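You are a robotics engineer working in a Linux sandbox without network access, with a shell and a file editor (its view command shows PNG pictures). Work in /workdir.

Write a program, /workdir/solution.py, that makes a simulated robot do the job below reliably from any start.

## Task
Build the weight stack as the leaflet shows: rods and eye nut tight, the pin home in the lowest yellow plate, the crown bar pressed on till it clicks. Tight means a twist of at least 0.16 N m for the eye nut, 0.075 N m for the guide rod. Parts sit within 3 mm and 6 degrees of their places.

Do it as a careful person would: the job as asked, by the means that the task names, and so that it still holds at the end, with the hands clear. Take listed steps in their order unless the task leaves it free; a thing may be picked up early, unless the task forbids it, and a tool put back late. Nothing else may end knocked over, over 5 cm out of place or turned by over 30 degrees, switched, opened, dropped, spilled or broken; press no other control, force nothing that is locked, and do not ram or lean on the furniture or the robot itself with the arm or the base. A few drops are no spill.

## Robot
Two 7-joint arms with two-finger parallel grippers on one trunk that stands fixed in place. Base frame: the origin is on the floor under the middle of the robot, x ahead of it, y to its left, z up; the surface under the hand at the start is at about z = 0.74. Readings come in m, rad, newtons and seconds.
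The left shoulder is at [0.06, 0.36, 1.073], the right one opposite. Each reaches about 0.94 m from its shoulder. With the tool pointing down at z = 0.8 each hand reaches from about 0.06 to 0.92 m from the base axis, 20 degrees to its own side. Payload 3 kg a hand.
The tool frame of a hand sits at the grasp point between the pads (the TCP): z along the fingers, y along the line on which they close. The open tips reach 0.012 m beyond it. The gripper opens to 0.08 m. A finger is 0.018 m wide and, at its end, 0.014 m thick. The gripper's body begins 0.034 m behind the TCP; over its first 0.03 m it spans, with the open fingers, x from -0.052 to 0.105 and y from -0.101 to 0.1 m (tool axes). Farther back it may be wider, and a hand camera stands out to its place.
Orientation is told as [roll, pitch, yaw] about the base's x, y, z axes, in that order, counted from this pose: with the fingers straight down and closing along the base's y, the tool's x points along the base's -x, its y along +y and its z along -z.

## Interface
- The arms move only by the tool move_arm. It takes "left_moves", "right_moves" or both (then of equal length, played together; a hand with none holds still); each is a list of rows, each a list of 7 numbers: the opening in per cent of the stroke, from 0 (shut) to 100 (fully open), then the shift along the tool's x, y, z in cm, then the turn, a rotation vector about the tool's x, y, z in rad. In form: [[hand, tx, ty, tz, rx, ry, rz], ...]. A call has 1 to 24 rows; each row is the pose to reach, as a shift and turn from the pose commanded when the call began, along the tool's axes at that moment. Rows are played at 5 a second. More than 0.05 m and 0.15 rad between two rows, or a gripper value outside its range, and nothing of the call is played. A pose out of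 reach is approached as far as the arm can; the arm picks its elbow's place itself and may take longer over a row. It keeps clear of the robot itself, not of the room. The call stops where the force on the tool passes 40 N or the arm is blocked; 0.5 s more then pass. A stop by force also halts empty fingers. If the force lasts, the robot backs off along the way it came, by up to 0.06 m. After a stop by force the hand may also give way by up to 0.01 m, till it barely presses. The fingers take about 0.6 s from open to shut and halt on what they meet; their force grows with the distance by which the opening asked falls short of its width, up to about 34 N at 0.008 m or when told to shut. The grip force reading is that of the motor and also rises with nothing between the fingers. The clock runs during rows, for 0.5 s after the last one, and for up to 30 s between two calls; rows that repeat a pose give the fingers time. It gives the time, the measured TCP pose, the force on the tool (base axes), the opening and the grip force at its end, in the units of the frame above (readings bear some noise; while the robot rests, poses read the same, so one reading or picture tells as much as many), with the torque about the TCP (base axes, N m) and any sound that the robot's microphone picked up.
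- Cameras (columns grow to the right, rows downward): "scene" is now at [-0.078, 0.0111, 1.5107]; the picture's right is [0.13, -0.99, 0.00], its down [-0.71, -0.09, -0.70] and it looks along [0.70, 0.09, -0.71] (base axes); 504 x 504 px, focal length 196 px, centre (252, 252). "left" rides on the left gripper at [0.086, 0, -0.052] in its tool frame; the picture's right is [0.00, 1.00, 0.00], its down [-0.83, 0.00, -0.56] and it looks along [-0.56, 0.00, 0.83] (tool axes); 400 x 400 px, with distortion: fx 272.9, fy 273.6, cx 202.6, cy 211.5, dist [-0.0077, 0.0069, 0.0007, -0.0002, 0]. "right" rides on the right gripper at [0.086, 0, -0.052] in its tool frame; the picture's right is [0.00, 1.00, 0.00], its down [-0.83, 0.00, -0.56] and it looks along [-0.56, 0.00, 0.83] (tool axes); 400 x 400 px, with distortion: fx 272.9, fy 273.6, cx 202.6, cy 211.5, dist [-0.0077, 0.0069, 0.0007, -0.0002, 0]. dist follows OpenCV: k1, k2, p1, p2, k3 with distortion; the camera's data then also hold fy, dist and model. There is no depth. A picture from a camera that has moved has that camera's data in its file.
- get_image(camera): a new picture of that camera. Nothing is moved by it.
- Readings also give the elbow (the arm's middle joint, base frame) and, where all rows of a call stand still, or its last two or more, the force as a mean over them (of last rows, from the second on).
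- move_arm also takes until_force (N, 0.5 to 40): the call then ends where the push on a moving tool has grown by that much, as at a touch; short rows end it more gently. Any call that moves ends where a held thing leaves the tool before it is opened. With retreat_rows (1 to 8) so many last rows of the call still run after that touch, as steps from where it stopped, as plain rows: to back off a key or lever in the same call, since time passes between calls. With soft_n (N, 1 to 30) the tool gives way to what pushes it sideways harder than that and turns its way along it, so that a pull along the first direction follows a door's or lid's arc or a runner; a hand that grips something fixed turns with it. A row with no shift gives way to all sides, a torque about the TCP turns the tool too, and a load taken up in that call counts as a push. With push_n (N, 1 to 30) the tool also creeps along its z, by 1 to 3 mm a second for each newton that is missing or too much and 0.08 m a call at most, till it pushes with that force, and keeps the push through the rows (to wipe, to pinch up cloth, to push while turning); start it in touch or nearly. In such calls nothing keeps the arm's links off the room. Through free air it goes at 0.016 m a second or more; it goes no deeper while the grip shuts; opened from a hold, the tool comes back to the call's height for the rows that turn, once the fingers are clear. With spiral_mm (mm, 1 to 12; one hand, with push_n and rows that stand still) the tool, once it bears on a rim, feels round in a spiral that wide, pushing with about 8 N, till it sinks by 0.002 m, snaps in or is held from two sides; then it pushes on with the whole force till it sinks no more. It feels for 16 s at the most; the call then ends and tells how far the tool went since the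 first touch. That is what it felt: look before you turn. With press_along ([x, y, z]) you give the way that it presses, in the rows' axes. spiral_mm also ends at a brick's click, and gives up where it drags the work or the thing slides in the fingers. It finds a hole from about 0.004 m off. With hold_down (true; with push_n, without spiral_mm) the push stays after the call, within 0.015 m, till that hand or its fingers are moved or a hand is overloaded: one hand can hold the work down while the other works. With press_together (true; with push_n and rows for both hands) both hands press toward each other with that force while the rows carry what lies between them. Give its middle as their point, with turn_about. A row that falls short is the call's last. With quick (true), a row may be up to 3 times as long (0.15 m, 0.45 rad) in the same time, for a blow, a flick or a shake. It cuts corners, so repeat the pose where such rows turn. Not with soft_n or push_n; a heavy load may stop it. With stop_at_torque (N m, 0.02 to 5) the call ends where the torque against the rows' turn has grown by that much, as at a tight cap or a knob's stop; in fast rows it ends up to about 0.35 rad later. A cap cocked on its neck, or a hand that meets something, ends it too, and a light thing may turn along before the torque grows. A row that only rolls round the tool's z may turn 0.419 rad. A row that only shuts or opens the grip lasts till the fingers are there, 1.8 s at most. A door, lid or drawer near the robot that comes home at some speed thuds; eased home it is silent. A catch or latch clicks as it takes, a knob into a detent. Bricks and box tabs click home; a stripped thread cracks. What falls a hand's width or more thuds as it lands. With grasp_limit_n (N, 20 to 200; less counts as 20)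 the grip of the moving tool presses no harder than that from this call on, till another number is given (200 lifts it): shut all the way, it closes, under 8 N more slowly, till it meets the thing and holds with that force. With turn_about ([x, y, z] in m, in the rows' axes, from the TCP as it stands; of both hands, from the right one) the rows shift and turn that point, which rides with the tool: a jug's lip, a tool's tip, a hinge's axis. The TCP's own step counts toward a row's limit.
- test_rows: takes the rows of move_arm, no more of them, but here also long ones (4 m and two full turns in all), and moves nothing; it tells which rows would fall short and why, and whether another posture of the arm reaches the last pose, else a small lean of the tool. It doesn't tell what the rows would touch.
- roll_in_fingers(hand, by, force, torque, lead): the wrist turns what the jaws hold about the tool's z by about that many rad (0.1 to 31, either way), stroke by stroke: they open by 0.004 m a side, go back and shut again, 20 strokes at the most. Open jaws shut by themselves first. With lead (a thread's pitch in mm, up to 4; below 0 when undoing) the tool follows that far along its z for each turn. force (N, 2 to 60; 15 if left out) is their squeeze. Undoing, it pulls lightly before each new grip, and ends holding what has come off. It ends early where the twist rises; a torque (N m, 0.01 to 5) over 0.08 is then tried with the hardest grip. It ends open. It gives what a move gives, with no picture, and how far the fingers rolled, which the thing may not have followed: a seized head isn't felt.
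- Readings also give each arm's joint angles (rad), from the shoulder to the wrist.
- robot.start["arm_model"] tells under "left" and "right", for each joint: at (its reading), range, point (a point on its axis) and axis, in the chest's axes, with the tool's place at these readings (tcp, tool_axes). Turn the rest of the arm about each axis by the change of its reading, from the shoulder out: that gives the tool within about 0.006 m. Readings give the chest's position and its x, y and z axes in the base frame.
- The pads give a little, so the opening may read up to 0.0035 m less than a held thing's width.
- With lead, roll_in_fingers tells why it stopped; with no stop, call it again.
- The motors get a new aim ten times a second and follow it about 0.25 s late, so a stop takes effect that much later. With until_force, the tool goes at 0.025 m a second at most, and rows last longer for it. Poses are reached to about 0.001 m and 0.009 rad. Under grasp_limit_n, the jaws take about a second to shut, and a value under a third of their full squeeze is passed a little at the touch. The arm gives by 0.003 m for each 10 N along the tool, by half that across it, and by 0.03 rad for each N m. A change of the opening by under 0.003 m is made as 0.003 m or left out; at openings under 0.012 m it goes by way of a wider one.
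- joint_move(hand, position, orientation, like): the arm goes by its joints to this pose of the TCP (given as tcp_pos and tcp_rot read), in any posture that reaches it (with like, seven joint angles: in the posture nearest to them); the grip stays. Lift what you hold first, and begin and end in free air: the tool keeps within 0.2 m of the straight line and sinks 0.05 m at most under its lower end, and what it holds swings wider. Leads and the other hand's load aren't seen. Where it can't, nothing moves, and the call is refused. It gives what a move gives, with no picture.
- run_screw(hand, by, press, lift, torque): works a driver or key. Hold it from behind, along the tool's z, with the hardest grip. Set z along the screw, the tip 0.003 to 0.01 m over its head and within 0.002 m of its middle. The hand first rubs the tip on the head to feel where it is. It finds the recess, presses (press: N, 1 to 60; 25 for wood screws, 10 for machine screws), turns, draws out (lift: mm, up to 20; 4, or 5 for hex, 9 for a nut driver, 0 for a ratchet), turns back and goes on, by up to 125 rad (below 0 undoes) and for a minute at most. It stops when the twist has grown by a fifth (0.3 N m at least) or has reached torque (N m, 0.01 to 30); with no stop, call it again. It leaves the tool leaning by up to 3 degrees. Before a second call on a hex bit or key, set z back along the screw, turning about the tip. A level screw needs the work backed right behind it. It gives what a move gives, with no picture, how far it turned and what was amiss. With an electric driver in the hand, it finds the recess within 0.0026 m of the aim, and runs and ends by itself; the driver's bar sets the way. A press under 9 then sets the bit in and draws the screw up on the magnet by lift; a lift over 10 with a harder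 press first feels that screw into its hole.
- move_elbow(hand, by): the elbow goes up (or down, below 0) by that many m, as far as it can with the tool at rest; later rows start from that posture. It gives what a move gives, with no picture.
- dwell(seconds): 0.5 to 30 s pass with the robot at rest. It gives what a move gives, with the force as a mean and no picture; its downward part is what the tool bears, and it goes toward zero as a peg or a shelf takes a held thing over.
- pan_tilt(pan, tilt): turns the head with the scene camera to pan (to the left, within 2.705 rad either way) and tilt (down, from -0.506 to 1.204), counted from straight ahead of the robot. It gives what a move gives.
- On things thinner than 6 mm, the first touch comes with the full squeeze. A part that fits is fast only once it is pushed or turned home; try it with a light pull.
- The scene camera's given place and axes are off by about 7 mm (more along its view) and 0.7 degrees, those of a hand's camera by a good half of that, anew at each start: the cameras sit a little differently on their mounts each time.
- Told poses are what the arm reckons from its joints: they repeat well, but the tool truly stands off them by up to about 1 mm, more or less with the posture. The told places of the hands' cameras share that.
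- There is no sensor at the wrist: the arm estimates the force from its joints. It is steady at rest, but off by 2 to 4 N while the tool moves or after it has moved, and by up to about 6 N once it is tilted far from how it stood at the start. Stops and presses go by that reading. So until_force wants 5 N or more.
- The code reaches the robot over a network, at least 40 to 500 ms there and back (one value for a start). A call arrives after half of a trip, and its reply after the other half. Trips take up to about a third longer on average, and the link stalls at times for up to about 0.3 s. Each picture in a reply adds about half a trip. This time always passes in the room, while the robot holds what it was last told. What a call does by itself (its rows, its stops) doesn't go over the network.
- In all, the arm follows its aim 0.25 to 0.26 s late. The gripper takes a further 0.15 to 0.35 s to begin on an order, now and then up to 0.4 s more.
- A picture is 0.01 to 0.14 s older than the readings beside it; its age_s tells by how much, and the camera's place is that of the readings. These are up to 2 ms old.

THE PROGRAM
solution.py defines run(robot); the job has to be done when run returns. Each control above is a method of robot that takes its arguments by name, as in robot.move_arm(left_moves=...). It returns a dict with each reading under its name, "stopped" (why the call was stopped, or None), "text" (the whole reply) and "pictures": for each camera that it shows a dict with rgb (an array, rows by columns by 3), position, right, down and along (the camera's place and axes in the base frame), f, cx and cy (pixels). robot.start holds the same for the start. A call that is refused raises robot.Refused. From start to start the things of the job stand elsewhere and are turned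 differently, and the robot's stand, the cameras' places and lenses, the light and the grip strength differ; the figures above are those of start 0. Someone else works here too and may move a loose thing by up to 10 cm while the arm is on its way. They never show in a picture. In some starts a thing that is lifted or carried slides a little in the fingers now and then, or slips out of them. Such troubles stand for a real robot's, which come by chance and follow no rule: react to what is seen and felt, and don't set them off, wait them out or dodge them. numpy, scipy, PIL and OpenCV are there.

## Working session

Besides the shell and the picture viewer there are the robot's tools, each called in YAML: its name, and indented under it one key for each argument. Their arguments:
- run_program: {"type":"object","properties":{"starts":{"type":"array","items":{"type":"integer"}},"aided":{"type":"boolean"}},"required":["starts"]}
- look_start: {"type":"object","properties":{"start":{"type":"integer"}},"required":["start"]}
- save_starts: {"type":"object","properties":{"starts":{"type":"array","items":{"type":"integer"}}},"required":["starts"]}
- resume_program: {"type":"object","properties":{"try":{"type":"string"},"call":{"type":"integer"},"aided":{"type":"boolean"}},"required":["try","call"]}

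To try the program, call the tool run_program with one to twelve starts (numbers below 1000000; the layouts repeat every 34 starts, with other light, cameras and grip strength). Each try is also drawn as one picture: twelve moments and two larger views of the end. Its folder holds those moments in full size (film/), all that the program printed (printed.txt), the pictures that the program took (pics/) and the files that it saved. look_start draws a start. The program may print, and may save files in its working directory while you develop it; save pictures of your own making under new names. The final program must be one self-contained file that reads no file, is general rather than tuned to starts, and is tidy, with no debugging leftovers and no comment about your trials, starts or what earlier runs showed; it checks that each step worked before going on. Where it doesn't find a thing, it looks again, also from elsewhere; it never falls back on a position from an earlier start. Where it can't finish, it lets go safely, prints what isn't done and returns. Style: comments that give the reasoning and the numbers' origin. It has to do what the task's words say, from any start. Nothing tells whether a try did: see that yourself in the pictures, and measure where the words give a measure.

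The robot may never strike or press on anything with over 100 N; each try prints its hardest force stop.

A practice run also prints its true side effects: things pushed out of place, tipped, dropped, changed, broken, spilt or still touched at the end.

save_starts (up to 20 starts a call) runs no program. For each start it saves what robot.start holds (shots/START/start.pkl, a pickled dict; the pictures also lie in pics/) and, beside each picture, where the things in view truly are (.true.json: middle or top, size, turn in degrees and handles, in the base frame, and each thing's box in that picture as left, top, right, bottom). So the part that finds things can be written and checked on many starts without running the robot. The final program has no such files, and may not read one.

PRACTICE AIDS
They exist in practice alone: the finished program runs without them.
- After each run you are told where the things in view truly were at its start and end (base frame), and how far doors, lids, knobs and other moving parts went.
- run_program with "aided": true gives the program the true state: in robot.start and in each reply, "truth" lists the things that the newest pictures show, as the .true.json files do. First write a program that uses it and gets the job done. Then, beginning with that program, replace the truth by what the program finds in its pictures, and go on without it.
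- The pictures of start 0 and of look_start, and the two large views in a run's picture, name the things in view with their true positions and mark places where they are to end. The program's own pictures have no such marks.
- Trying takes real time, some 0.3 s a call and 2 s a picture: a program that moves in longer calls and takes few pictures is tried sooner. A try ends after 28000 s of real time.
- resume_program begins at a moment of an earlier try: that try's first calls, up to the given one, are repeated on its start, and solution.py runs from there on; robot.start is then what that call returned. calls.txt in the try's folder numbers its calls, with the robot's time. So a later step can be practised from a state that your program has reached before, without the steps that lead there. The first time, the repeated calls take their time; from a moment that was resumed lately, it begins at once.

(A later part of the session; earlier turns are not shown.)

```bash
cd /workdir; ls; wc -l src/*.py; cat tw.sh; cat mk.sh; tail -30 tmp/tw/38_22_0.txt
```

```text
__pycache__
dbg.py
dev.py
exp1.py
exp2.py
exp3.py
exp4.py
exp5.py
exp6.py
exp7.py
exp8.py
exp9.py
fix0.pkl
geo0.py
geo1.py
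geo2.py
geo3.py
geo4.py
geo5.py
geo6.py
h0.py
lg.sh
mk.sh
mkexp.sh
mont.py
pics
runs
shots
show.py
sim.py
solution.py
src
start0
tmp
tools.py
tw.sh
twin.py
w0.py
    85 src/a_geometry.py
   220 src/b_parts.py
   254 src/c_vision.py
   137 src/d_kinematics.py
   207 src/e_arm.py
   183 src/f_motion.py
   398 src/g_finding.py
   199 src/h_planning.py
   314 src/i_bench.py
   265 src/j_handling.py
   216 src/k_fitting.py
   467 src/l_steps.py
  2945 total
#!/bin/bash
# tw.sh SEED SLIP worlds... -> tmp/tw/WORLD_SEED.txt
export OMP_NUM_THREADS=1 OPENBLAS_NUM_THREADS=1; cd /workdir; mkdir -p tmp/tw; S=$1; P=$2; shift; shift
printf '%s\n' "$@" | xargs -P ${J:-2} -I{} sh -c "timeout 1500 nice python3 twin.py {} $S $P > tmp/tw/{}_$S.txt 2>&1"
#!/bin/bash
# ./mk.sh [run checkpoint [stop]]  -> dev solution.py
cd /workdir; R=None
if [ -n "$1" ] && [ "$1" != "-" ]; then F=$(ls -d /workdir/runs/$1*/ck$(printf %02d $2).pkl); R="'$F'"; python3 -c "import pickle;d=pickle.load(open('$F','rb'));print('try','$F'.split('/')[3],'call',d['call'],'step',d['step'])"; fi
(cat src/*.py dbg.py; echo "RESUME=$R"; echo "STOP=${3:-99}"; cat extra.py 2>/dev/null) > solution.py; python3 -m py_compile solution.py
== 38_22 seed 0 missing []
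  [1] put aside pin [0.506 0.2   0.75 ] 1.571 0.000 True
  [1] put aside crown [0.456 0.025 0.746] 0.000 0.000 True
  [12] put aside green [0.681 0.6   0.746] 3.142 0.000 True
  [13] drag red left [0.939 0.423 0.746] [0.879 0.468 0.746] 0.080 [ 0.563  0.041 -0.825]
  [13] TROUBLE red left IK [0.937 0.47  0.761][-0.15  1.57  0.06  0.49 -0.02  0.48 -3.22] in go<feel<drag<drag
  [14] drag red left [0.939 0.423 0.746] [0.933 0.465 0.746] 0.000 [ 0.434  0.031 -0.9  ]
  [15] put aside red [0.631 0.475 0.746] 0.785 0.000 True
  [24] put aside pin [0.506 0.2   0.75 ] 1.571 0.000 True
  [26] put aside pin [0.506 0.2   0.75 ] 1.571 0.000 True
  [28] put aside pin [0.506 0.2   0.75 ] 1.571 0.000 True
  [30] put aside pin [0.506 0.2   0.75 ] 1.571 0.000 True
  [32] put aside pin [0.506 0.2   0.75 ] 1.571 0.000 True
  [35] put aside pin [0.506 0.2   0.75 ] 1.571 0.000 True
  [37] put aside pin [0.506 0.2   0.75 ] 1.571 0.000 True
  [39] put aside pin [0.506 0.2   0.75 ] 1.571 0.000 True
  [41] put aside pin [0.506 0.2   0.75 ] 1.571 0.000 True
  [43] put aside pin [0.506 0.2   0.75 ] 1.571 0.000 True
  [45] put aside pin [0.506 0.2   0.75 ] 1.571 0.000 True
  [47] put aside pin [0.506 0.2   0.75 ] 1.571 0.000 True
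  [49] put aside pin [0.506 0.2   0.75 ] 1.571 0.000 True
  [51] put aside pin [0.506 0.2   0.75 ] 1.571 0.000 True
  [53] put aside pin [0.506 0.2   0.75 ] 1.571 0.000 True
  [55] put aside pin [0.506 0.2   0.75 ] 1.571 0.000 True
RESULT 38_22 seed 0: FAIL step 15 Hopeless('no pin can be reached') cpu 55 {'calls': 692, 'looks': 149, 'rows': 7035}
```

```bash
cd /workdir; cat src/l_steps.py
```

```text
# ----------------------------------------------------------------------------------------------
# The leaflet's steps
# ----------------------------------------------------------------------------------------------
# The tool's yaw from the rods' line within which the hand's body sinks between the rods.
WINDOW = 0.87
# With the tool leaning back the wrist would be stretched straight. Rolled about the pin, it stays bent.
PIN_ROLL = 0.35


def pin_pose(arm, goal, out):
    """The tool's pose with the held pin so far out of its place."""
    return goal @ shift(x=-out) @ turn(x=PIN_ROLL * arm.sign) @ inv(arm.held)


class Builder(Fitting):
    """Each step has two halves: entering the part, and driving it home. The second can be repeated."""

    free_strokes = 0  # half turns that the nut can still make before it may seat

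    def rods_yaw(self, arm):
        """The tool's yaw along the rods' line, the camera on the arm's own side: the wrist's range lies about that."""
        return wrap(yaw_of(self.base.T) + arm.sign * np.pi / 2, np.pi) - arm.sign * np.pi / 2

    def enter_rod(self, arm, goal):
        foot = apply(goal, -(ROD_LENGTH - 0.011) * EZ)  # the mouth of the hole

        def upright(height):
            """The tool's pose with the rod upright and its end so high over the mouth."""
            P = arm.aim @ arm.held
            return frame(foot + (ROD_LENGTH + height) * EZ, EZ, P[:3, 0]) @ inv(arm.held)

        self.travel(arm, *[pose(foot + 0.025 * EZ - R @ apply(arm.held, -ROD_LENGTH * EZ), R)
                           for R in (rot(a * EZ) @ DOWN for a in (0, 0.5, -0.5))])
        arm.way_out = arm.aim
        arm.check_hold()
        self.regard(arm, [arm.look()])
        arm.settle(upright(0.01), MM)
        self.line_up(arm, [self.base] + self.built("rod"), foot, foot + 0.04 * EZ, 0.22, (1.0, 0.8))
        # Pictures tell the height of the rod's end least well, so that is felt on the plate beside the hole.
        tip = apply(arm.held, -ROD_LENGTH * EZ)
        rim = self.poke(arm, pose(0.011 * unit((self.base.p - foot) * (1, 1, 0))) @ upright(0.008), tip)
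        LOG("rim", (rim - 0.008) * 1000)
        self.find_thread(arm, upright(0.011 - rim), tip, 0.003)
        room = arm.q[6] - arm.chain.low[6] if arm is self.left else arm.chain.high[6] - arm.q[6]
        self.start_thread(arm, min(2.6, room - 0.2))
        rod = arm.thing
        arm.release(0.035)
        rod.T = shift(z=0.007) @ goal

    def tighten_rod(self, arm, rod, goal):
        """The rod may have swung in the hand, so it is taken anew with the tool along it."""
        yaw = yaw_of(arm.T) - np.pi if norm(arm.T[:3, 3] - rod.p) < 0.05 else 0
        self.grasp(arm, rod, tool_pose(rod.p - 0.024 * EZ, yaw), 0.035, 0.06 * EZ)
        arm.thing, rod.T = None, goal
        # 0.13 N m leaves a margin over the task's 0.075. The thread takes six turns, a call about three.
        if not any(arm.roll(31, 0.13) for _ in range(4)):
            raise Trouble("the rod does not come tight")
        arm.jaws(0.035)
        arm.leave()
        self.follow_base()  # each new grip tugs at the rod's top, and that can walk the base plate along

    def thread(self, arm, goal, entry, depth):
        """Set the held part over the rods, `entry` above its place. Returns the tool's pose `depth` lower."""
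        thing, rods = arm.thing, self.built("rod")
        spins = np.arange(16) * np.pi / 8 if thing.part is BUFFER else (0, np.pi)
        places = [shift(z=entry) @ goal @ turn(z=a) for a in spins]
        bare, tops = Space(arm, self.around(), arm.opening + 0.014), [Thing("rod", ROD_TOP, t.T) for t in rods]

        def beside(P):
            """Poses of the tool over the rods and to either side, as far as the arm reaches them."""
            poses = (shift(z=z) @ P @ inv(arm.held) @ shift(y=y) for z in (0.055, 0.04)
                     for y in (0.05, -0.05, 0.04, -0.04, 0.06, -0.06, 0.075, -0.075, 0.02, -0.02, 0))
            return (T for T in poses if arm.chain.postures(T))

        def shown(T):
            """How many edges of the rods' tops the camera sees from T, past the fingers and the part."""
            return sum(len(visible_edges(t.part, t.T, first.moved(T), [s.moved(T) for s in arm.load])) for t in tops)

        def sinks(P):
            return bare.hand(shift(z=-depth) @ P @ inv(arm.held)) >= -0.003

        self.park(self.other(arm))
        # The camera goes to the arm's own side, which leaves the other side to the other hand.
        for P in sorted(places, key=lambda P: -arm.sign * (P @ inv(arm.held))[1, 0]):
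            if sinks(P) and self.reach(arm, itertools.islice(beside(P), 2)) is not None:
                break
        else:
            raise Trouble(f"no way to bring the {thing.kind} over the rods")
        arm.play([arm.aim])
        arm.check_hold()
        first, views, hidden = arm.look(), [], []
        self.regard(arm, [first])
        # Two pictures well apart tell the rods' tops in all three directions.
        pairs = [pair for pair in itertools.combinations([(T, shown(T)) for T in beside(P)], 2) if apart(pair[0][0], pair[1][0]) > 0.055]
        if not sinks(P) or not pairs:
            raise Trouble(f"the {thing.kind} has swung too far in the hand")
        pair = max(pairs, key=lambda pair: (pair[0][1] + 10) * (pair[1][1] + 10))
        LOG("sides", [((inv(P @ inv(arm.held)) @ T)[:3, 3].round(3).tolist(), n) for T, n in pair])
        for T in sorted((T for T, _ in pair), key=lambda T: apart(T, arm.aim)):
            arm.go(T, 0.03, hold=2)
            views.append(arm.look())
            hidden += [s.moved(arm.T) for s in arm.load]
        arm.check_hold()
        self.anchor(views, tops, np.append(goal[:2, 3], rods[0].p[2]), hidden)
        self.regard(arm, views[1:])
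        G = P @ inv(arm.held)
        arm.go(shift(z=0.02) @ G, 0.02, hold=0)
        arm.way_out = arm.aim
        arm.settle(G, point=apply(arm.held, -0.131 * EZ * (thing.part is HEAD)))
        return shift(z=-depth) @ G

    def enter_on_rods(self, arm, goal):
        """A plate or buffer goes from 10 mm over the rods' tops to well down their shafts."""
        self.sink(arm, self.thread(arm, goal, self.built("rod")[0].p[2] + 0.010 - goal[2, 3], 0.041))
        arm.thing.entered = True

    def enter_head(self, arm, goal):
        # The stem's end, 131 mm down, enters the stack before the plate meets the rods.
        self.sink(arm, self.thread(arm, goal, 0.127, 0.067))
        arm.thing.entered = True

    def let_slide(self, arm, thing, goal):
        """A rubber buffer is left to slide down its rod; if it has stuck, it is led down."""
        if not arm.thing:
            return self.hand_down(arm, thing, goal)
        arm.release(0.04)
        thing.T = goal
        arm.leave(shift(z=0.07) @ arm.aim)

    def hand_down(self, arm, thing, goal):
        """The hand from above cannot follow a plate down the rods, so the other takes it by its end."""
        helper, reach = self.other(arm), 0.058
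        if thing.part is BUFFER:
            helper, reach = self.left if goal[1, 3] > self.base.p[1] else self.right, 0.008
        if arm.thing:
            thing.T = arm.T @ arm.held
        else:
            self.park(self.other(helper))
        outward, helper.grip = goal[:3, 0] * np.sign(goal[1, 0]) * helper.sign, 0.05
        space = Space(helper, self.around(thing) + [self.other(helper).bare()], helper.grip)
        for lean in (0.26, 0.17, 0.08):
            G = frame(thing.p + reach * outward + 0.004 * EZ, -np.cos(lean) * outward - np.sin(lean) * EZ, EZ)
            if space.hand(G) >= -0.003 and self.reach(helper, [pose(0.07 * outward) @ G]) is not None:
                break
        else:
            raise Trouble(f"the {helper.side} hand cannot get at the {thing.kind}")
        helper.way_out = helper.aim
        helper.go(G, 0.015)
        helper.jaws(KINDS["buffer"].squeeze * (thing.part is BUFFER))
        LOG("helper grip", helper.opening, helper.squeeze, helper.force)
        if arm.thing:
            arm.release(0.05)
            arm.leave(shift(z=0.08) @ arm.aim)
        # Down to 3 mm over its place, or as far as the table lets the hand go.
        space, q, drop = Space(helper, self.around(thing), 0.05), helper.q, 0
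        while drop < thing.p[2] - goal[2, 3] - 0.0045:
            q = helper.chain.inverse(shift(z=-drop - 0.003) @ G, q)
            if q is None or space.clearance(q) < -0.002:
                break
            drop += 0.003
        helper.way_out, thing.T = None, goal
        try:
            helper.feel(shift(z=-drop) @ helper.aim, 14)
            LOG("lowered", helper.T[2, 3] - 0.004 - goal[2, 3], helper.force)
        finally:
            helper.jaws(0.05)
            helper.by(0.07 * outward + 0.02 * EZ, hold=1)
        return helper.look()

    def slide_pin(self, arm, goal):
        """Slide the held pin in as far as the hand's body allows. True if that is all the way; else it is let go."""
        pin, space = arm.thing, Space(arm, self.around(), 0.034)
        outs = np.arange(0, 0.025, MM)
        out = next((d for d in outs if space.hand(pin_pose(arm, goal, d)) >= -0.002), outs[-1])
        LOG("slide pin", out)
        self.sink(arm, pin_pose(arm, goal, max(out, 0.003)), goal[:3, 0])
        pin.entered = True
        if out > MM:
            arm.release(0.034)
            # Its knob droops by the play in the hole, much less once the tip has reached the far wall.
            pin.T = goal @ shift(x=0.011) @ turn(y=-np.interp(out, (0.012, 0.018), (0.04, 0.13))) @ shift(x=-0.011 - out)
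        return out <= MM

    def enter_pin(self, arm, goal):
        self.park(self.other(arm))
        self.travel(arm, pin_pose(arm, goal, 0.065), pin_pose(arm, goal, 0.08))
        arm.way_out = arm.aim
        arm.check_hold()
        arm.settle(pin_pose(arm, goal, 0.05), MM)
        hole = apply(goal, 0.011 * EX)
        self.line_up(arm, self.built("red", "yellow", "green"), hole, apply(goal, -0.012 * EX), 0.22, (1.1, 0.9))
        arm.settle(pin_pose(arm, goal, 0.042), point=apply(arm.held, PIN_TIP * EX))
        self.slide_pin(arm, goal)

    def push_pin(self, arm, pin, goal):
        """Taken anew and leaning back by 32 degrees, the hand can follow the knob right up to the plate."""
        way = goal[:3, 0]

        def short(T):
            return (goal[:3, 3] - T[:3, 3]) @ way

        for _ in range(3):
            if not arm.thing:
                axis = pin.T[:3, 0]
                pin.T = frame(pin.p, EZ - axis[2] * axis, axis) @ turn(x=PIN_ROLL * arm.sign)
                G = pin.T @ tool_pose((-0.015, 0, 0.005), 0, -0.55 + max(0, axis[2] - 0.07))
                self.grasp(arm, pin, G, 0.034, 0.02 * EZ - 0.05 * way)
                arm.settle(pin_pose(arm, goal, short(pin.T)))
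            if self.slide_pin(arm, goal):
                break
        else:
            raise Trouble("the hand cannot follow the pin home")
        for force in (8, 14, 20):
            arm.feel(pose(way * (short(arm.aim @ arm.held) + 0.012)) @ arm.aim, force, 0.002)
            LOG("pin push", ((arm.T @ arm.held)[:3, 3] - goal[:3, 3]) * 1000, arm.force)
            if force > 8 and short(arm.T @ arm.held) < 0.002:
                break
        arm.release(0.034)
        pin.T = goal
        arm.leave()

    def enter_nut(self, arm, goal):
        """The thread takes six turns: begun at this angle, the ring comes home inside the window."""
        nut, mouth, rods = arm.thing, goal[:3, 3] + 0.012 * EZ, self.rods_yaw(arm)

        def upright(height, yaw):
            P = frame(goal[:3, 3] + height * EZ, EZ, (tool_pose(mouth, rods + yaw) @ arm.held)[:3, 0])
            return P @ inv(arm.held)

        self.park(self.other(arm))
        self.travel(arm, *[upright(height, arm.sign * np.pi / 2) for height in (0.06, 0.075, 0.09)])
        arm.way_out = arm.aim
        arm.check_hold()
        arm.settle(upright(0.018, arm.sign * np.pi / 2), MM)
        found = self.line_up(arm, self.built("head", "rod"), mouth, mouth, 0.25, (1.25, 1.05), NUT_COLLAR)
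        if arm.held[2, 2] > -np.cos(0.13):
            raise Trouble("the nut hangs askew in the hand")
        # On the stud's top the nut is 11 mm above its place.
        self.find_thread(arm, upright(0.014, 0.25), apply(arm.held, -COLLAR * EZ), 0.003)
        self.start_thread(arm, 0.25 + WINDOW)
        nut.T, self.free_strokes = flat(*apply(found, goal[:3, 3]), rods - WINDOW), 11

    def tighten_nut(self, arm, nut, goal):
        """Half a turn at a time, since the jaws can only hold the ring by its flat sides.

        Over the rods the hand's body lets the pads reach just the ring's top. That runs the nut down,
        but the final twist wants the deeper grip that the window between the rods allows.
        """
        rods, top, stud = self.rods_yaw(arm), self.built("rod")[0].p[2], np.append(nut.p[:2], goal[2, 3])

        def hand(yaw, depth):
            return tool_pose((*stud[:2], top - depth), rods + yaw)

        def swing(start, end, depth, step):
            arm.play([hand(a, depth) for a in np.linspace(start, end, int(abs(end - start) / step) + 2)])

        def hand_yaw():
            return wrap(yaw_of(arm.T) - np.pi - rods)

        def take_ring(yaw, depth):
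            arm.way_out = hand(yaw, 0.005)
            arm.jaws(0.016)
            swing(hand_yaw(), yaw, 0.017, 0.4)
            if not arm.feel(hand(yaw, depth), 8, 0.004):
                raise Trouble("the fingers came down on the nut's ring")
            arm.jaws(0)
            LOG("ring", yaw, arm.opening, arm.force, (arm.T[:3, 3] - goal[:3, 3]) * 1000, arm.q[6])
            if not 0.004 < arm.opening < 0.012:
                raise Trouble("the fingers missed the nut's ring")

        if not arm.thing:
            self.park(*self.arms)
            arm.jaws(0.016)
            self.travel(arm, hand(0, 0.005), hand(0.2, 0.005))
        arm.thing, tight = None, 0
        for _ in range(22):
            yaw = (yaw_of(nut.T) - rods + WINDOW - 0.2) % np.pi - WINDOW + 0.2
            inside = yaw < WINDOW + 0.05
            if not tight:
                take_ring(yaw, 0.040 if inside and not self.free_strokes else 0.0315)
            if self.free_strokes:
                self.free_strokes -= 1
                swing(yaw, -WINDOW, 0.0315, 0.25)
            else:
                # 0.22 N m leaves a margin over the task's 0.16. The pads wind up, so it is asked for twice.
                by = 0.2 if tight else min(1.5, yaw + WINDOW if inside else yaw - WINDOW)
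                tight = tight + 1 if arm.roll(by, 0.22) else 0
                LOG("roll", yaw, by, hand_yaw(), tight, arm.opening, arm.T[2, 3] - top)
            nut.T = flat(*stud, rods + hand_yaw())
            if tight == 2:
                arm.jaws(0.016)
                arm.leave(shift(z=0.07) @ arm.aim)
                return
        raise Trouble("the nut does not come tight")

    def enter_crown(self, arm, goal):
        self.left.clicked = self.right.clicked = False
        # It rests on the spigots' catches 2 mm above its place.
        self.sink(arm, self.thread(arm, goal, 0.015, 0.011))
        arm.thing.entered = True

    def press_crown(self, arm, crown, goal):
        if not arm.thing:
            self.grasp(arm, crown, tool_pose(crown.p + 0.004 * EZ, self.rods_yaw(arm)), 0.05, 0.05 * EZ)
        for force in (8, 15, 22, 28, 34, 34):
            clicked = self.left.clicked or self.right.clicked  # one more push after the click makes sure of both rods
            # The arm gives by half a millimetre for each newton.
            arm.feel(shift(z=goal[2, 3] - 0.022 - (arm.aim @ arm.held)[2, 3]) @ arm.aim, force, 0.0015)
            LOG("crown push", ((arm.T @ arm.held)[:3, 3] - goal[:3, 3]) * 1000, arm.force)
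            if clicked:
                break
        else:
            raise Trouble("the crown bar does not click")
        arm.release(0.05)
        crown.T = goal
        arm.leave(shift(z=0.05) @ arm.aim)

    def lose(self, thing):
        thing.lost, thing.entered = thing.p, False
        if thing.part in (ROD, HEAD):  # it may have dropped back into its fixture
            thing.T = thing.resting

    def clear_hands(self):
        """Get the hands out of tight places, letting go of what is in its hole or is not held well."""
        def let_go(arm):
            thing = arm.thing
            if thing and not thing.entered and thing is not self.other(arm).thing:
                thing.T, arm.thing = arm.T @ arm.held, None
                self.lose(thing)
            arm.release(min(STROKE, arm.opening + 0.012))

        for arm in self.arms:
            arm.play([arm.aim])
            if not arm.thing and arm.squeeze > 2 or arm.thing and (arm.thing.entered or not arm.holds()):
                let_go(arm)
        if self.left.thing and self.left.thing is self.right.thing:
            let_go(self.right if self.left.holds_upright() else self.left)
        for arm in sorted(self.arms, key=lambda arm: arm.thing is not None):
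            if not arm.leave(until_force=15):
                let_go(arm)
                arm.leave()

    def recover(self, kind=None, thing=None, place=HERE):
        """After trouble: empty the hands, and find again what they have lost."""
        self.clear_hands()
        goal = self.base.T @ place
        # What slipped over its place may well have gone in.
        if thing and thing.lost is not None and norm((thing.lost - goal[:3, 3])[:2]) < 0.03:
            thing.lost, thing.entered, thing.T = None, True, goal
        for arm in self.arms:
            if arm.thing and not (arm.thing.kind == kind and arm.thing.part in (ROD, HEAD) and arm.holds_upright()):
                self.put_aside(arm)
        self.park(*self.arms)
        for lost in [t for t in self.things if t.lost is not None]:
            self.seek(lost)
        for fallen in self.lying():
            if fallen.kind != kind and fallen.askew and norm(fallen.p - self.base.p) < 0.2 and fallen in self.things:
                self.shift_part(fallen)

    def step(self, kind, place, enter, drive, thing=None):
        """Build in a part of this kind, or go on with the given one."""
        troubled = thing is not None
        for _ in range(10):
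            try:
                if troubled:
                    self.recover(kind, thing, place)
                if self.drifted or troubled:
                    self.drifted = False
                    self.follow_base()
                goal = self.base.T @ place
                if troubled and thing and thing.entered:
                    if self.sits(thing, goal) and drive in (self.hand_down, self.let_slide):
                        break
                    if not thing.entered:
                        self.lose(thing)
                        self.seek(thing)
                if thing and thing.entered:
                    arm = self.free_arms(goal[:3, 3])[0]
                else:
                    arm = self.fetch(kind, goal)
                    thing = arm.thing
                    if thing.part in (ROD, HEAD, NUT) and not arm.holds_upright():
                        arm = self.pass_over(arm)
                    enter(arm, goal)
                view = drive(arm, thing, goal)
                if self.sits(thing, self.base.T @ place, view):
                    break
                thing.entered = True
                raise Trouble("it is not seen at its place")
            except Trouble as trouble:
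                LOG("TROUBLE", kind, trouble)
                print(f"{kind}: {trouble}; trying again")
                troubled = True
        else:
            raise Hopeless(f"the {kind} could not be put in its place")
        thing.built = True

    def keep_pin_home(self):
        """Nothing holds the pin in its hole, so it is looked at again in each later picture of the stack."""
        goal = self.base.T @ PIN_PLACE
        for pin in self.built("pin"):
            pin.built = False
            try:
                pin.built = self.sits(pin, goal, self.latest)
            except Trouble as trouble:
                print(f"looking at the pin: {trouble}")
            if not pin.built:
                print("the pin is not seen home any more")
                pin.entered = True
                self.step("pin", PIN_PLACE, self.enter_pin, self.push_pin, pin)

    def plan(self):
        steps = [("rod", T, self.enter_rod, self.tighten_rod) for T in ROD_PLACES]
        steps += [("buffer", T, self.enter_on_rods, self.let_slide) for T in LOW_BUFFERS]
        steps += [(colour, T, self.enter_on_rods, self.hand_down) for colour, T in zip(COLOURS, PLATE_PLACES)]
        steps += [("head", HEAD_PLACE, self.enter_head, self.hand_down), ("pin", PIN_PLACE, self.enter_pin, self.push_pin),
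                  ("nut", NUT_PLACE, self.enter_nut, self.tighten_nut)]
        steps += [("buffer", T, self.enter_on_rods, self.let_slide) for T in HIGH_BUFFERS]
        return steps + [("crown", CROWN_PLACE, self.enter_crown, self.press_crown)]

    def prepare(self):
        for troubled in range(6):
            try:
                if troubled:
                    self.recover()
                return self.clear_site()
            except Trouble as trouble:
                LOG("TROUBLE", trouble)
                print(f"clearing the site: {trouble}; trying again")

    def rack_rod(self, arm):
        """Put an upright rod back into the free hole of its holder."""
        holes = [self.all("holder")[0].T @ T for T in RACKED]
        hole = max(holes, key=lambda T: min((norm(t.p - T[:3, 3]) for t in self.loose("rod")), default=0))
        if norm(hole[:3, 3] - arm.thing.resting[:3, 3]) < 0.01:  # measured from nearer
            hole = arm.thing.resting
        G = frame(hole[:3, 3], EZ, (arm.aim @ arm.held)[:3, 0]) @ inv(arm.held)
        arm.way_out = self.travel(arm, shift(z=0.07) @ G)
        self.sink(arm, shift(z=0.002) @ G)
        arm.release(0.035)
        arm.leave()

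    def wind_up(self):
        """Leave nothing in the hands, and the hands clear of everything."""
        for _ in range(3):
            try:
                self.clear_hands()
                for arm in (arm for arm in self.arms if arm.thing):
                    self.rack_rod(arm) if arm.thing.part is ROD and arm.holds_upright() else self.put_aside(arm)
                return self.park(*self.arms)
            except Trouble as trouble:
                print(f"clearing the hands: {trouble}")


def run(robot):
    builder = Builder(robot)
    try:
        builder.survey()
        builder.prepare()
        for step in builder.plan():
            builder.step(*step)
            builder.keep_pin_home()
    except Exception as reason:  # whatever has gone wrong, the hands are to be emptied
        print(f"Giving up: {reason}.")
    builder.wind_up()
    undone = [f"{n} x {k.name}" for k in KINDS.values() if (n := k.count - len(builder.built(k.name)))]
    print("Not built in: " + ", ".join(undone) if undone else "The weight stack is built.")
```

```bash
cd /workdir; cat src/j_handling.py src/h_planning.py
```

```text
# ----------------------------------------------------------------------------------------------
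# Fetching parts
# ----------------------------------------------------------------------------------------------
class Handling(Bench):
    wanted = None, []  # the kind of part that is to be built in next, and the arms that reach its place

    def come_over(self, thing, grip):
        """Bring the hand over the grip and look. Returns the grip's pose as the part truly lies, or None."""
        arm, was = grip.arm, thing.T
        # Polished steel needs pictures from several sides, and an awkward grip may face away.
        awkward = thing.part is NUT or thing.askew or not grip.fitting
        views = self.look_round(thing.points()[:, :3].mean(0), 0.24 if thing.part is ROD else 0.18, 2) if awkward else []
        self.park(self.other(arm))
        arm.jaws(grip.opening)
        if self.reach(arm, [grip.hover @ grip.T]) is None:
            LOG("void", "no way", thing.kind)
            arm.failures.append(grip.T)
            return None
        if not self.confirm(thing, views + [arm.look()]):
            arm.failures.append(grip.T)
            self.seek(thing)
            return None
        G = (pose(thing.p - was[:3, 3]) if thing.part is BUFFER and not thing.askew else thing.T @ inv(was)) @ grip.T
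        space = self.space(arm, thing)
        above = space.straight(arm.q, grip.hover @ G, -0.002)
        if apart(G, grip.T) > 0.03 or above is None or space.straight(above, G, -0.002) is None:
            LOG("void", thing.kind, apart(G, grip.T), above is None)
            arm.failures += [grip.T] * (apart(G, grip.T) < 0.004)
            return None
        return G

    def come_over_standing(self, thing, grip):
        """The same for a rod or the head plate. These are tall, so they take a picture from either side."""
        arm, views = grip.arm, []
        self.park(self.other(arm))
        arm.jaws(grip.opening)
        for y in (-0.04, 0.04):
            if self.reach(arm, [shift(z=0.07) @ grip.T @ shift(y=k * y) for k in (1, 0.5, 0)]) is not None:
                views.append(arm.look())
        ground = flat(*thing.p[:2], TABLE)
        beside = [t for t in self.fixed() if t.part in (HOLDER, STAND, ROD) and t is not thing and norm((t.p - thing.p)[:2]) < 0.07]
        if not views:
            arm.failures.append(grip.T)
            return None
        f = close_fit(Group(*[(t.part, inv(ground) @ t.T) for t in beside + [thing]]), ground, views, ON_TABLE, 0.003)
        own = close_fit(thing.part, f.T @ inv(ground) @ thing.T, views, [0.002] * 3 + [0.01, 0.01, 0.05], 0.002,
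                        solids_of(beside))
        LOG("fixture", thing.kind, f.share, own.share, (own.T[:3, 3] - thing.p) * 1000, rotvec(inv(thing.T) @ own.T))
        if own.share < 0.45:
            self.seek(thing)
            return None
        G = pose(own.T[:3, 3], rot(rotvec(own.T @ inv(thing.T)) * EZ)) @ pose(-thing.p) @ grip.T
        thing.T = own.T
        return G

    def pick(self, thing, grip):
        """Lift the part by that grip. False if it lay elsewhere, so that the plan is void."""
        arm = grip.arm
        G = self.come_over_standing(thing, grip) if thing.standing else self.come_over(thing, grip)
        if G is None:
            return False
        # The holder is 48 mm deep, the stand's tube as long as the stem.
        lift = {ROD: 0.075, HEAD: 0.15}[thing.part] if thing.standing and not thing.upended else HOVER
        with arm.trying(grip.T):
            arm.settle(grip.hover @ G, 0.5 * MM)
            arm.way_out, thing.resting = arm.aim, thing.T
            if not arm.feel(inv(grip.hover) @ arm.aim, 9) and arm.T[2, 3] > G[2, 3] + 0.002:
                raise Trouble(f"the fingers met something beside the {thing.kind}")
            arm.take(thing, KINDS[thing.kind].squeeze)
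            arm.check_hold()
            arm.leave(pose(lift / HOVER * grip.hover[:3, 3]) @ arm.aim)
        arm.check_hold()
        return True

    def finished_bench(self):
        """The things that will be in the way once the stack stands."""
        stack = [Thing("rod", ROD, self.base.T @ T) for T in ROD_PLACES]
        stack.append(Thing("stack", Clutter([box((0.13, 0.036, 0.15), (0, 0, 0.084))]), self.base.T))
        return [t for t in self.fixed() if t.kind != "rod"] + stack

    def fitting_grip(self, thing, things, routed=True):
        """A grip by which the part can be built in, be it after passing it to the other hand."""
        kind, arms = self.wanted
        if thing.kind != kind:
            arms = self.arms
        elif thing.part in (ROD, HEAD) and not thing.standing:
            arms = [self.other(arm) for arm in arms]
        return plan_grip(arms, [g for g in grips(thing) if g.fitting], things, routed)

    def handy(self, thing, things):
        return self.fitting_grip(thing, things + [thing], False) is not None

    def free_places(self, thing, rest, away):
        """Poses on the table where the part would be in nobody's way, the nearest first."""
        base, wide = self.base.p, 0.1 * (thing.part in (ROD, HEAD))
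        points, places = np.vstack([t.points() for t in self.around(thing)]), []
        for x, y in itertools.product(np.arange(max(self.kit[0] + 0.06, 0.33) + wide / 2, base[0] + 0.1, 0.025),
                                      np.arange(self.kit[2], self.kit[3] - 0.06 - wide, 0.025)):
            # The lanes beside the base and before its middle are left to the hands that build.
            beside = abs(x - base[0]) < 0.1 + wide and abs(y - base[1]) < 0.25 + 3 * wide
            lane = beside or x > base[0] - 0.17 - 2 * wide and abs(y - base[1]) < 0.08 + wide
            crowding = any(np.hypot(x - p[0], y - p[1]) < 0.2 for p in away)
            places.append((np.hypot(x - thing.p[0], y - thing.p[1]) + lane + crowding + 0.5 * max(0, x - base[0] + 0.1), x, y))
        for _, x, y in sorted(places):
            near = points[np.hypot(points[:, 0] - x, points[:, 1] - y) < 0.13 + wide]
            for yaw in np.array([0, 4, 1, -1, 3, 5, 2, -2]) * np.pi / 4:
                T = flat(x, y, TABLE, yaw) @ rest
                if all((s.moved(T).distance(near[:, :3]) - near[:, 3]).min(initial=1) > 0.028 for s in thing.bulk):
                    yield T

    def put_aside(self, arm, away=()):
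        """Lay down what the hand holds, well away from these places, where the right grip can take it again."""
        thing, later, early = arm.thing, self.finished_bench() + self.lying(), 0
        if thing.part is HEAD and arm.holds_upright():
            rest = TRIPOD @ turn(z=np.pi * (arm.held[0, 0] > 0))  # the camera's end up
        elif thing.part is NUT and arm.holds_upright():
            rest = NUT_RESTS[0]
        else:  # the head plate's edge keeps its stem 12 mm off the table
            rest = shift(z=0.012 * (thing.part is HEAD)) @ inv(ground_of(thing.at(thing.resting))) @ thing.resting
        empty = Space(arm, self.around(), min(STROKE, arm.opening + 0.012))
        # A part that has slid up between the pads is let go a little over the table, which the fingers must clear.
        spare = min(MM - Space(arm, [], empty.opening).hand(shift(z=TABLE) @ rest @ inv(arm.held)), 0.025)
        for choosy in (True, False):
            for T in itertools.islice(self.free_places(thing, rest, away), 500):
                G = shift(z=spare) @ T @ inv(arm.held)
                if empty.hand(G) < -0.002 or not any(empty.clearance(q) > -0.002 for q in arm.chain.postures(G)):
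                    continue
                if choosy and not self.handy(thing.at(T), later) or self.reach(arm, [shift(z=HOVER) @ G]) is None:
                    continue
                arm.way_out = arm.aim
                down = arm.feel(G, 7) or arm.T[2, 3] < G[2, 3] + 0.006
                LOG("put aside", thing.kind, T[:3, 3], yaw_of(T), arm.T[2, 3] - G[2, 3], choosy)
                # If it touches too soon at a second place too, it hangs askew in the hand and is let down there.
                if down or early:
                    arm.release(empty.opening)
                    thing.T, thing.lost = T, None if down else T[:3, 3]
                    arm.leave()
                    return None if down else self.seek(thing)
                early, away = True, [*away, T[:3, 3]]
                arm.leave()
                arm.failures += [shift(z=HOVER) @ G]
        raise Trouble(f"no place to lay down the {thing.kind}")

    def drag(self, thing, press, path):
        """Draw the part along the table under a fingertip: rubber on steel grips better than steel on wood."""
        arm = press.arm
        P = self.come_over(thing, press)
        if P is None:
            return
        arm.failures.append(press.T)  # should the part not move, the next try is another one
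        arm.settle(press.hover @ P, 0.6 * MM)
        arm.way_out = arm.aim
        LOG("drag", thing.kind, arm.side, thing.p, path[-1][1][:3, 3], press.opening, press.T[:3, 2])
        if arm.feel(shift(z=0.004) @ P, 7) and arm.feel(shift(z=-0.006) @ P, 5, 0.0015):
            raise Trouble(f"the fingertip missed the {thing.kind}")
        start, poses = arm.aim, []
        for tool, _ in path:
            poses += ramp(poses[-1] if poses else start, pose(tool[:3, 3] - press.T[:3, 3]) @ start, 0.005)
        arm.way_out, thing.lost = None, (thing.p + path[-1][1][:3, 3]) / 2
        try:
            arm.play(poses + poses[-1:], push_n=8, press_along=[float(v) for v in -start[2, :3]])
        finally:
            arm.by(HOVER * EZ)
        self.seek(thing)

    def topple(self, thing):
        """Push a part that has come to stand on an edge over onto its side. False if no hand can."""
        across = unit(thing.T[:3, 1 if thing.part in (PIN, HEAD) else 2] * (1, 1, 0))
        points = thing.points()[:, :3]
        top = points[points[:, 2] > thing.top - 0.008].mean(0)
        for way, pitch, yaw in itertools.product((across, -across), (0, 0.3), np.arange(4) * np.pi / 2):
            G = tool_pose(top + 0.008 * EZ - 0.04 * way, np.arctan2(way[1], way[0]) + yaw, pitch)
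            push = plan_grip(self.arms, [Grip(G, (0.0,), 0, False)], self.around())
            if push is None:
                continue
            arm, end = push.arm, pose(0.055 * way) @ G
            if Space(arm, self.around(thing), 0.0).straight(push.q, end) is not None:
                self.park(self.other(arm))
                arm.jaws(0.0)
                self.travel(arm, push.hover @ G)
                arm.way_out, thing.lost = arm.aim, thing.p
                arm.failures.append(G)
                if arm.feel(G, 7):
                    arm.feel(end, 10)
                arm.leave(push.hover @ arm.aim)
                self.seek(thing)
                return True
        return False

    def shift_part(self, thing, away=()):
        """One move that makes the part easier to take, or takes it away from these places. False if there is none."""
        grip = None if thing.standing else plan_grip(self.arms, grips(thing), self.around())
        if grip:
            if self.pick(thing, grip):
                self.put_aside(grip.arm, away)
            return True
        neighbours = sorted((t for t in self.lying() if t is not thing and len(away) < 2), key=lambda t: norm(t.p - thing.p))
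        grip = plan_grip(self.arms, grips(thing), self.fixed() + [thing])
        for t in neighbours if grip else []:
            if Space(grip.arm, [t], grip.opening).clearance(grip.q) < 0 and self.shift_part(t, [*away, thing.p]):
                return True
        if thing.upended:
            return self.topple(thing)
        plan = plan_drag(self.arms, thing, self.around(thing), self.kit)
        if neighbours and (plan is None or not plan[2]):
            free = plan_drag(self.arms, thing, self.fixed(), self.kit)
            for t in neighbours if free and (plan is None or free[2]) else []:
                points = t.points()[:, :3]
                in_path = any(s.distance(points).min() < 0.012 for _, T in free[1] for s in thing.at(T).solids())
                in_hand = any(Space(free[0].arm, [t], free[0].opening).hand(G) < 0 for G in (free[0].T, free[1][-1][0]))
                if (in_path or in_hand) and self.shift_part(t, [*away, thing.p]):
                    return True
        if plan:
            self.drag(thing, *plan[:2])
        return plan is not None

    def clear_site(self):
        """Move away now those parts near the base that the stack would shut in."""
        passed = []
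        for _ in range(30):
            later = self.finished_bench()
            shut_in = [t for t in self.lying() if t not in passed and abs(t.p[1] - self.base.p[1]) < 0.29]
            for thing in sorted(shut_in, key=lambda t: t.p[0]):
                if self.handy(thing, later) or not self.shift_part(thing):
                    passed.append(thing)
                else:
                    break
            else:
                return

    def set_head_aside(self, parts):
        """In its stand the head plate bars the way to what lies far behind it."""
        for head in self.loose("head"):
            behind = [t.p for t in parts if t is not head and norm((t.p - head.p)[:2]) < 0.25]
            grip = plan_grip(self.arms, grips(head), self.around()) if behind and head.T[2, 2] > 0.9 else None
            if grip:
                if self.pick(head, grip):
                    self.put_aside(grip.arm, behind)
                return True
        return False

    def fetch(self, kind, goal):
        """The arm that now holds a part of this kind, by a grip fit for building it in at goal."""
        over = tool_pose((*goal[:2, 3], self.base.p[2] + 0.32))  # as high as the hand goes over the rods
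        shortest = min(arm.chain.stretch(over) for arm in self.arms)
        self.wanted = kind, [arm for arm in self.arms if arm.chain.stretch(over) <= max(0.985, shortest)]
        for arm in self.arms:
            if arm.thing and arm.thing.kind == kind:
                return arm
        fruitless = 0
        for _ in range(16):
            parts = sorted(self.loose(kind), key=lambda t: (t.standing, not t.askew, norm(t.p - self.base.p)))
            for thing in parts:
                grip = self.fitting_grip(thing, self.around())
                if grip:
                    if self.pick(thing, grip):
                        return grip.arm
                    break
            else:
                if not any(self.shift_part(thing) for thing in parts) and not self.set_head_aside(parts):
                    if fruitless == 2:
                        break
                    self.resurvey((-0.07, 0.06)[fruitless])
                    fruitless += 1
        raise Hopeless(f"no {kind} can be " + ("reached" if self.loose(kind) else "found"))
# ----------------------------------------------------------------------------------------------
# Choosing grips
# ----------------------------------------------------------------------------------------------
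HOVER = 0.04
TIP_GAP = 2.5 * MM  # between the fingertips and the table: the arm is good to about 1.5 mm


def tip_drop(pitch):
    """How far the fingers' lowest corner lies under the TCP."""
    return 0.012 * np.cos(pitch) + 0.009 * abs(np.sin(pitch))


class Grip:
    """A tool pose on a part. A `fitting` grip serves to build the part in, others only to move it."""

    def __init__(self, T, openings, cost, fitting, up=EZ):
        self.T, self.openings, self.cost, self.fitting = T, openings, cost, fitting
        self.hover = pose(HOVER * up)  # from the grip to where the hand waits over it
        self.arm, self.opening, self.q = None, None, None  # as planned


def ground_of(thing):
    """The frame, z up, of the surface on which a part lies, under the place where it is gripped."""
    if thing.part is NUT:
        return thing.T @ inv(NUT_RESTS[int(thing.T[2, 2] < 0.9)])
    if thing.part in (ROD, HEAD):  # the rod's middle, or the stem close by the head plate
        axis = thing.T[:3, 2]
        return frame(thing.p - axis * (0.032 if thing.part is HEAD else ROD_LENGTH / 2), EZ - axis[2] * axis, axis) @ shift(z=-0.006)
    return thing.T @ shift(z=-KINDS[thing.kind].height)


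def top_grips(thing):
    """The grips from above on an upright rod, head plate or nut."""
    # 24 mm down one rod the hand's body still clears the top of the other one in the holder.
    heights, opening, count = {ROD: ((-0.024,), 0.035, 8), HEAD: ((0.004, 0.009), 0.05, 2), NUT: ((RING_AT + 0.0175,), 0.018, 2)}[thing.part]
    return sorted((Grip(thing.T @ pose(z * EZ, rot(a * EZ) @ DOWN), (opening,), abs(np.sin(a)) + abs(z), True)
                   for z in heights for a in np.arange(count) * 2 * np.pi / count), key=lambda g: g.cost)


def grips(thing):
    """The grips on a loose part, best first.

    Leaning the hand gains reach (0.08 m at 30 degrees) and gets it out from under other things.
    """
    if thing.standing or thing.upended:
        return top_grips(thing) if thing.standing else []
    ground, width = ground_of(thing), KINDS[thing.kind].width
    pitches = (0, 0.15, -0.15, 0.3, -0.33, 0.45, 0.6, 0.75)
    out = []

    def add(x, y, yaw, pitch, cost, fitting, z=None, width=width):
        cost += abs(pitch) + 2 * (not fitting)
        for higher in (0, 0.003) if thing.askew else (0,):
            T = ground @ tool_pose((x, y, higher + (z or TIP_GAP + tip_drop(pitch))), yaw, pitch)
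            out.append(Grip(T, (width + 0.012, width + 0.006), cost + 100 * higher, fitting, ground[:3, 2]))
        if z is None and not thing.askew:
            # Wide open and to one side: the closing jaws then slide the part over to the middle, but twist the nut.
            aside = (STROKE - width) / 2 - 0.003
            out.extend(Grip(T @ shift(y=y), (STROKE,), cost + 0.5, fitting and thing.part is not NUT) for y in (-aside, aside))

    for a, pitch in itertools.product((0, np.pi), pitches):
        if thing.part is BUFFER:
            for b in np.arange(8) * np.pi / 8:
                add(0, 0, a + b, pitch, 0.02 * abs(wrap(a + b + yaw_of(ground))), True)
        elif thing.part is PIN:
            add(-0.003, 0, a, pitch, 0, False)
        elif thing.part is NUT and thing.T[2, 2] > 0.9:
            add(0, 0, a, pitch, 0, pitch == 0, COLLAR + RING_AT + 0.0175, 0.006)
        elif thing.part is NUT:
            # By the collar, the camera on the side of the mouth: that leaves the ring to the other hand.
            add(0, 0.003, a - np.pi / 2, pitch, 0, a == 0 and -0.2 < pitch < 0.4)
        elif thing.part is ROD:
            for x in (0, 0.02, -0.02, -0.04, 0.04, 0.07, -0.07):
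                add(x, 0, a, pitch, 12 * abs(x), -0.05 < x < 0.03 and abs(pitch) < 0.4)
        elif thing.part is HEAD:
            # Leaning toward the stem's end, the hand leaves the plate's edge to the other one.
            for x in (0, -0.005):
                add(x, 0, a, pitch, 12 * abs(x) - 2 * abs(pitch), a == 0 and 0.1 < pitch < 0.4)
        else:
            for x in (0, 0.02, -0.02, 0.035, -0.035):  # held farther out, a plate of 0.4 kg sags between the pads
                add(x, 0, a, pitch, 12 * abs(x), x == 0 and abs(pitch) < 0.2)
    # The pin goes into the stack held far back, by a hand that leans back as far as its camera may over the table.
    for pitch in (-0.4, -0.33) if thing.part is PIN else ():
        add(-0.012, 0, 0, pitch, 2 * pitch, True)
    return sorted(out, key=lambda g: g.cost)


def plan_grip(arms, candidates, things, routed=True, least=0.0):
    """The first of the candidates that an arm can come down on, and get to from its home, clear of the things."""
    spaces = {arm: Space(arm, things + [arm.mate]) for arm in arms}
    for grip in candidates:
        for arm in sorted(arms, key=lambda arm: arm.chain.stretch(grip.T)):
            space = spaces[arm]
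            if arm.chain.stretch(grip.T) > 1 or arm.shuns(grip.T) or arm.shuns(grip.hover @ grip.T):
                continue
            for space.opening in grip.openings:
                if space.hand(grip.T) < least:
                    continue
                for q in arm.chain.postures(grip.T):
                    above = space.straight(q, grip.hover @ grip.T, least) if space.clearance(q) >= least else None
                    if above is not None and space.clearance(above) >= 0 and (not routed or space.route(arm.home_posture, above)):
                        grip.arm, grip.opening, grip.q = arm, space.opening, q
                        return grip
                break
    return None


def presses(arm, thing):
    """Tool poses that set the shut fingertips, or one open finger, on top of a part to drag it."""
    out, top = [], thing.top
    if thing.part is NUT:  # the finger would slide off its round collar, but it nests in the ring
        thing = thing.at(thing.T @ shift(z=RING_AT + 0.002))
        top = thing.p[2] + 0.003
    outward = np.arctan2(*(thing.p - arm.chain.points[1])[1::-1])
    places = (0, 0.028, -0.028, 0.055, -0.055) if isinstance(thing.part, Bar) else (0,)
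    leans = [(0, 0)] + list(itertools.product((0.15, 0.3, 0.45, 0.6, 0.8), (0, 0.5, -0.5, 1, -1, 1.6, -1.6)))
    for (lean, way), spin, finger in itertools.product(leans, np.arange(12) * np.pi / 6, (0, 1, -1)):
        R = rot((outward + way) * EZ) @ rot(-lean * EY) @ rot(spin * EZ) @ DOWN
        tips = CORNERS[1::2] * (0.009, 0.007 if finger else 0.014, 0.012) + finger * (STROKE / 2 + 0.007) * EY
        corners = tips @ R.T
        touching = corners[corners[:, 2] < corners[:, 2].min() + MM].mean(0)
        for x in places:
            T = pose(np.append(apply(thing.T, x * EX)[:2], top) - touching, R)
            if arm.chain.stretch(T) < 1:
                cost = 12 * abs(x) + 0.3 * lean + 0.1 * abs(way) + 0.1 * abs(np.sin(2 * spin)) + 0.2 * abs(finger)
                out.append(Grip(T, (STROKE * abs(finger),), cost, False))
                out[-1].along = x
    return out


def towed(T, along, step):
    """Where a part at T ends when its point `along` from the middle is dragged by `step`.

    A bar swings in like a trailer whose axle lies beyond its middle, at (length squared / 12) / along.
    """
    if along == 0:
        return pose(step) @ T
    hitch, axle = apply(T, along * EX) + step, apply(T, -(0.13 ** 2 / 12) / along * EX)
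    way = unit(hitch - axle) * np.sign(along)
    return frame(hitch - along * way, EZ, way)


def plan_drag(arms, thing, things, area):
    """A press on the part, and the tool's path to where a hand can grip the part.

    Where no press gets that far, the path ends with the part as near to the robot as may be.
    """
    if thing.askew:
        return None
    spaces = {arm: Space(arm, things + [arm.mate]) for arm in arms}
    around = spaces[arms[0]].points
    around = around[(around[:, 2] < thing.top + 0.01) & (np.linalg.norm(around[:, :3] - thing.p, axis=1) < 0.36)]
    known = {}

    def room(T):
        gaps = [(s.distance(around[:, :3]) - around[:, 3]).min(initial=1) for s in thing.at(T).solids()]
        return min(*gaps, T[0, 3] - area[0] - 0.05, area[1] - T[0, 3] - 0.05, T[1, 3] - area[2], area[3] - T[1, 3] - 0.05, 0.008)

    def grippable(T):
        key = round(T[0, 3] / 0.012), round(T[1, 3] / 0.012), round(yaw_of(T) / 0.2)
        if key not in known:
            known[key] = plan_grip(arms, grips(thing.at(T)), things + [thing.at(T)], False) is not None
        return known[key]

    def far(T):
        ends = apply(T, np.outer((-1, 1), 0.05 * EX) if isinstance(thing.part, Bar) else np.zeros((1, 3)))
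        return min(norm((end - arm.chain.points[1])[:2]) for arm in arms for end in ends)

    def paths(space, press):
        """Shortest first, the paths (tool pose, part pose) on which both stay clear."""
        queue = [(0, (0, 0), [(press.T, thing.T)], press.q)]
        seen = {(0, 0)}
        while queue:
            length, node, path, q = heapq.heappop(queue)
            yield path
            for d in sorted(itertools.product((-1, 0, 1), repeat=2), key=norm):
                ahead, step = (node[0] + d[0], node[1] + d[1]), 0.015 * np.array([*d, 0])
                tool, part = pose(step) @ path[-1][0], towed(path[-1][1], press.along, step)
                if ahead in seen or length > 0.2 or room(part) < room(path[-1][1]):
                    continue
                seen.add(ahead)
                there = space.chain.inverse(tool, q) if space.chain.stretch(tool) < 1 and space.hand(tool) >= 0 else None
                if there is not None and space.clearance(there) >= 0:
                    heapq.heappush(queue, (length + norm(step), ahead, path + [(tool, part)], there))

    best, tried = (far(thing.T) - 0.015, None), 0
    for arm, press in sorted(((arm, g) for arm in arms for g in presses(arm, thing)), key=lambda c: c[1].cost):
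        spaces[arm].opening = press.openings[0]
        if spaces[arm].hand(shift(z=-0.004) @ press.T) < 0 or plan_grip([arm], [press], things) is None:
            continue
        for path in paths(spaces[arm], press):
            tried += 1
            if len(path) > 2 and grippable(path[-2][1]) and grippable(path[-1][1]):
                return press, path[1:], True
            if far(path[-1][1]) < best[0]:
                best = far(path[-1][1]), (press, path[1:], False)
        if tried > 1500:
            break
    return best[1]
```

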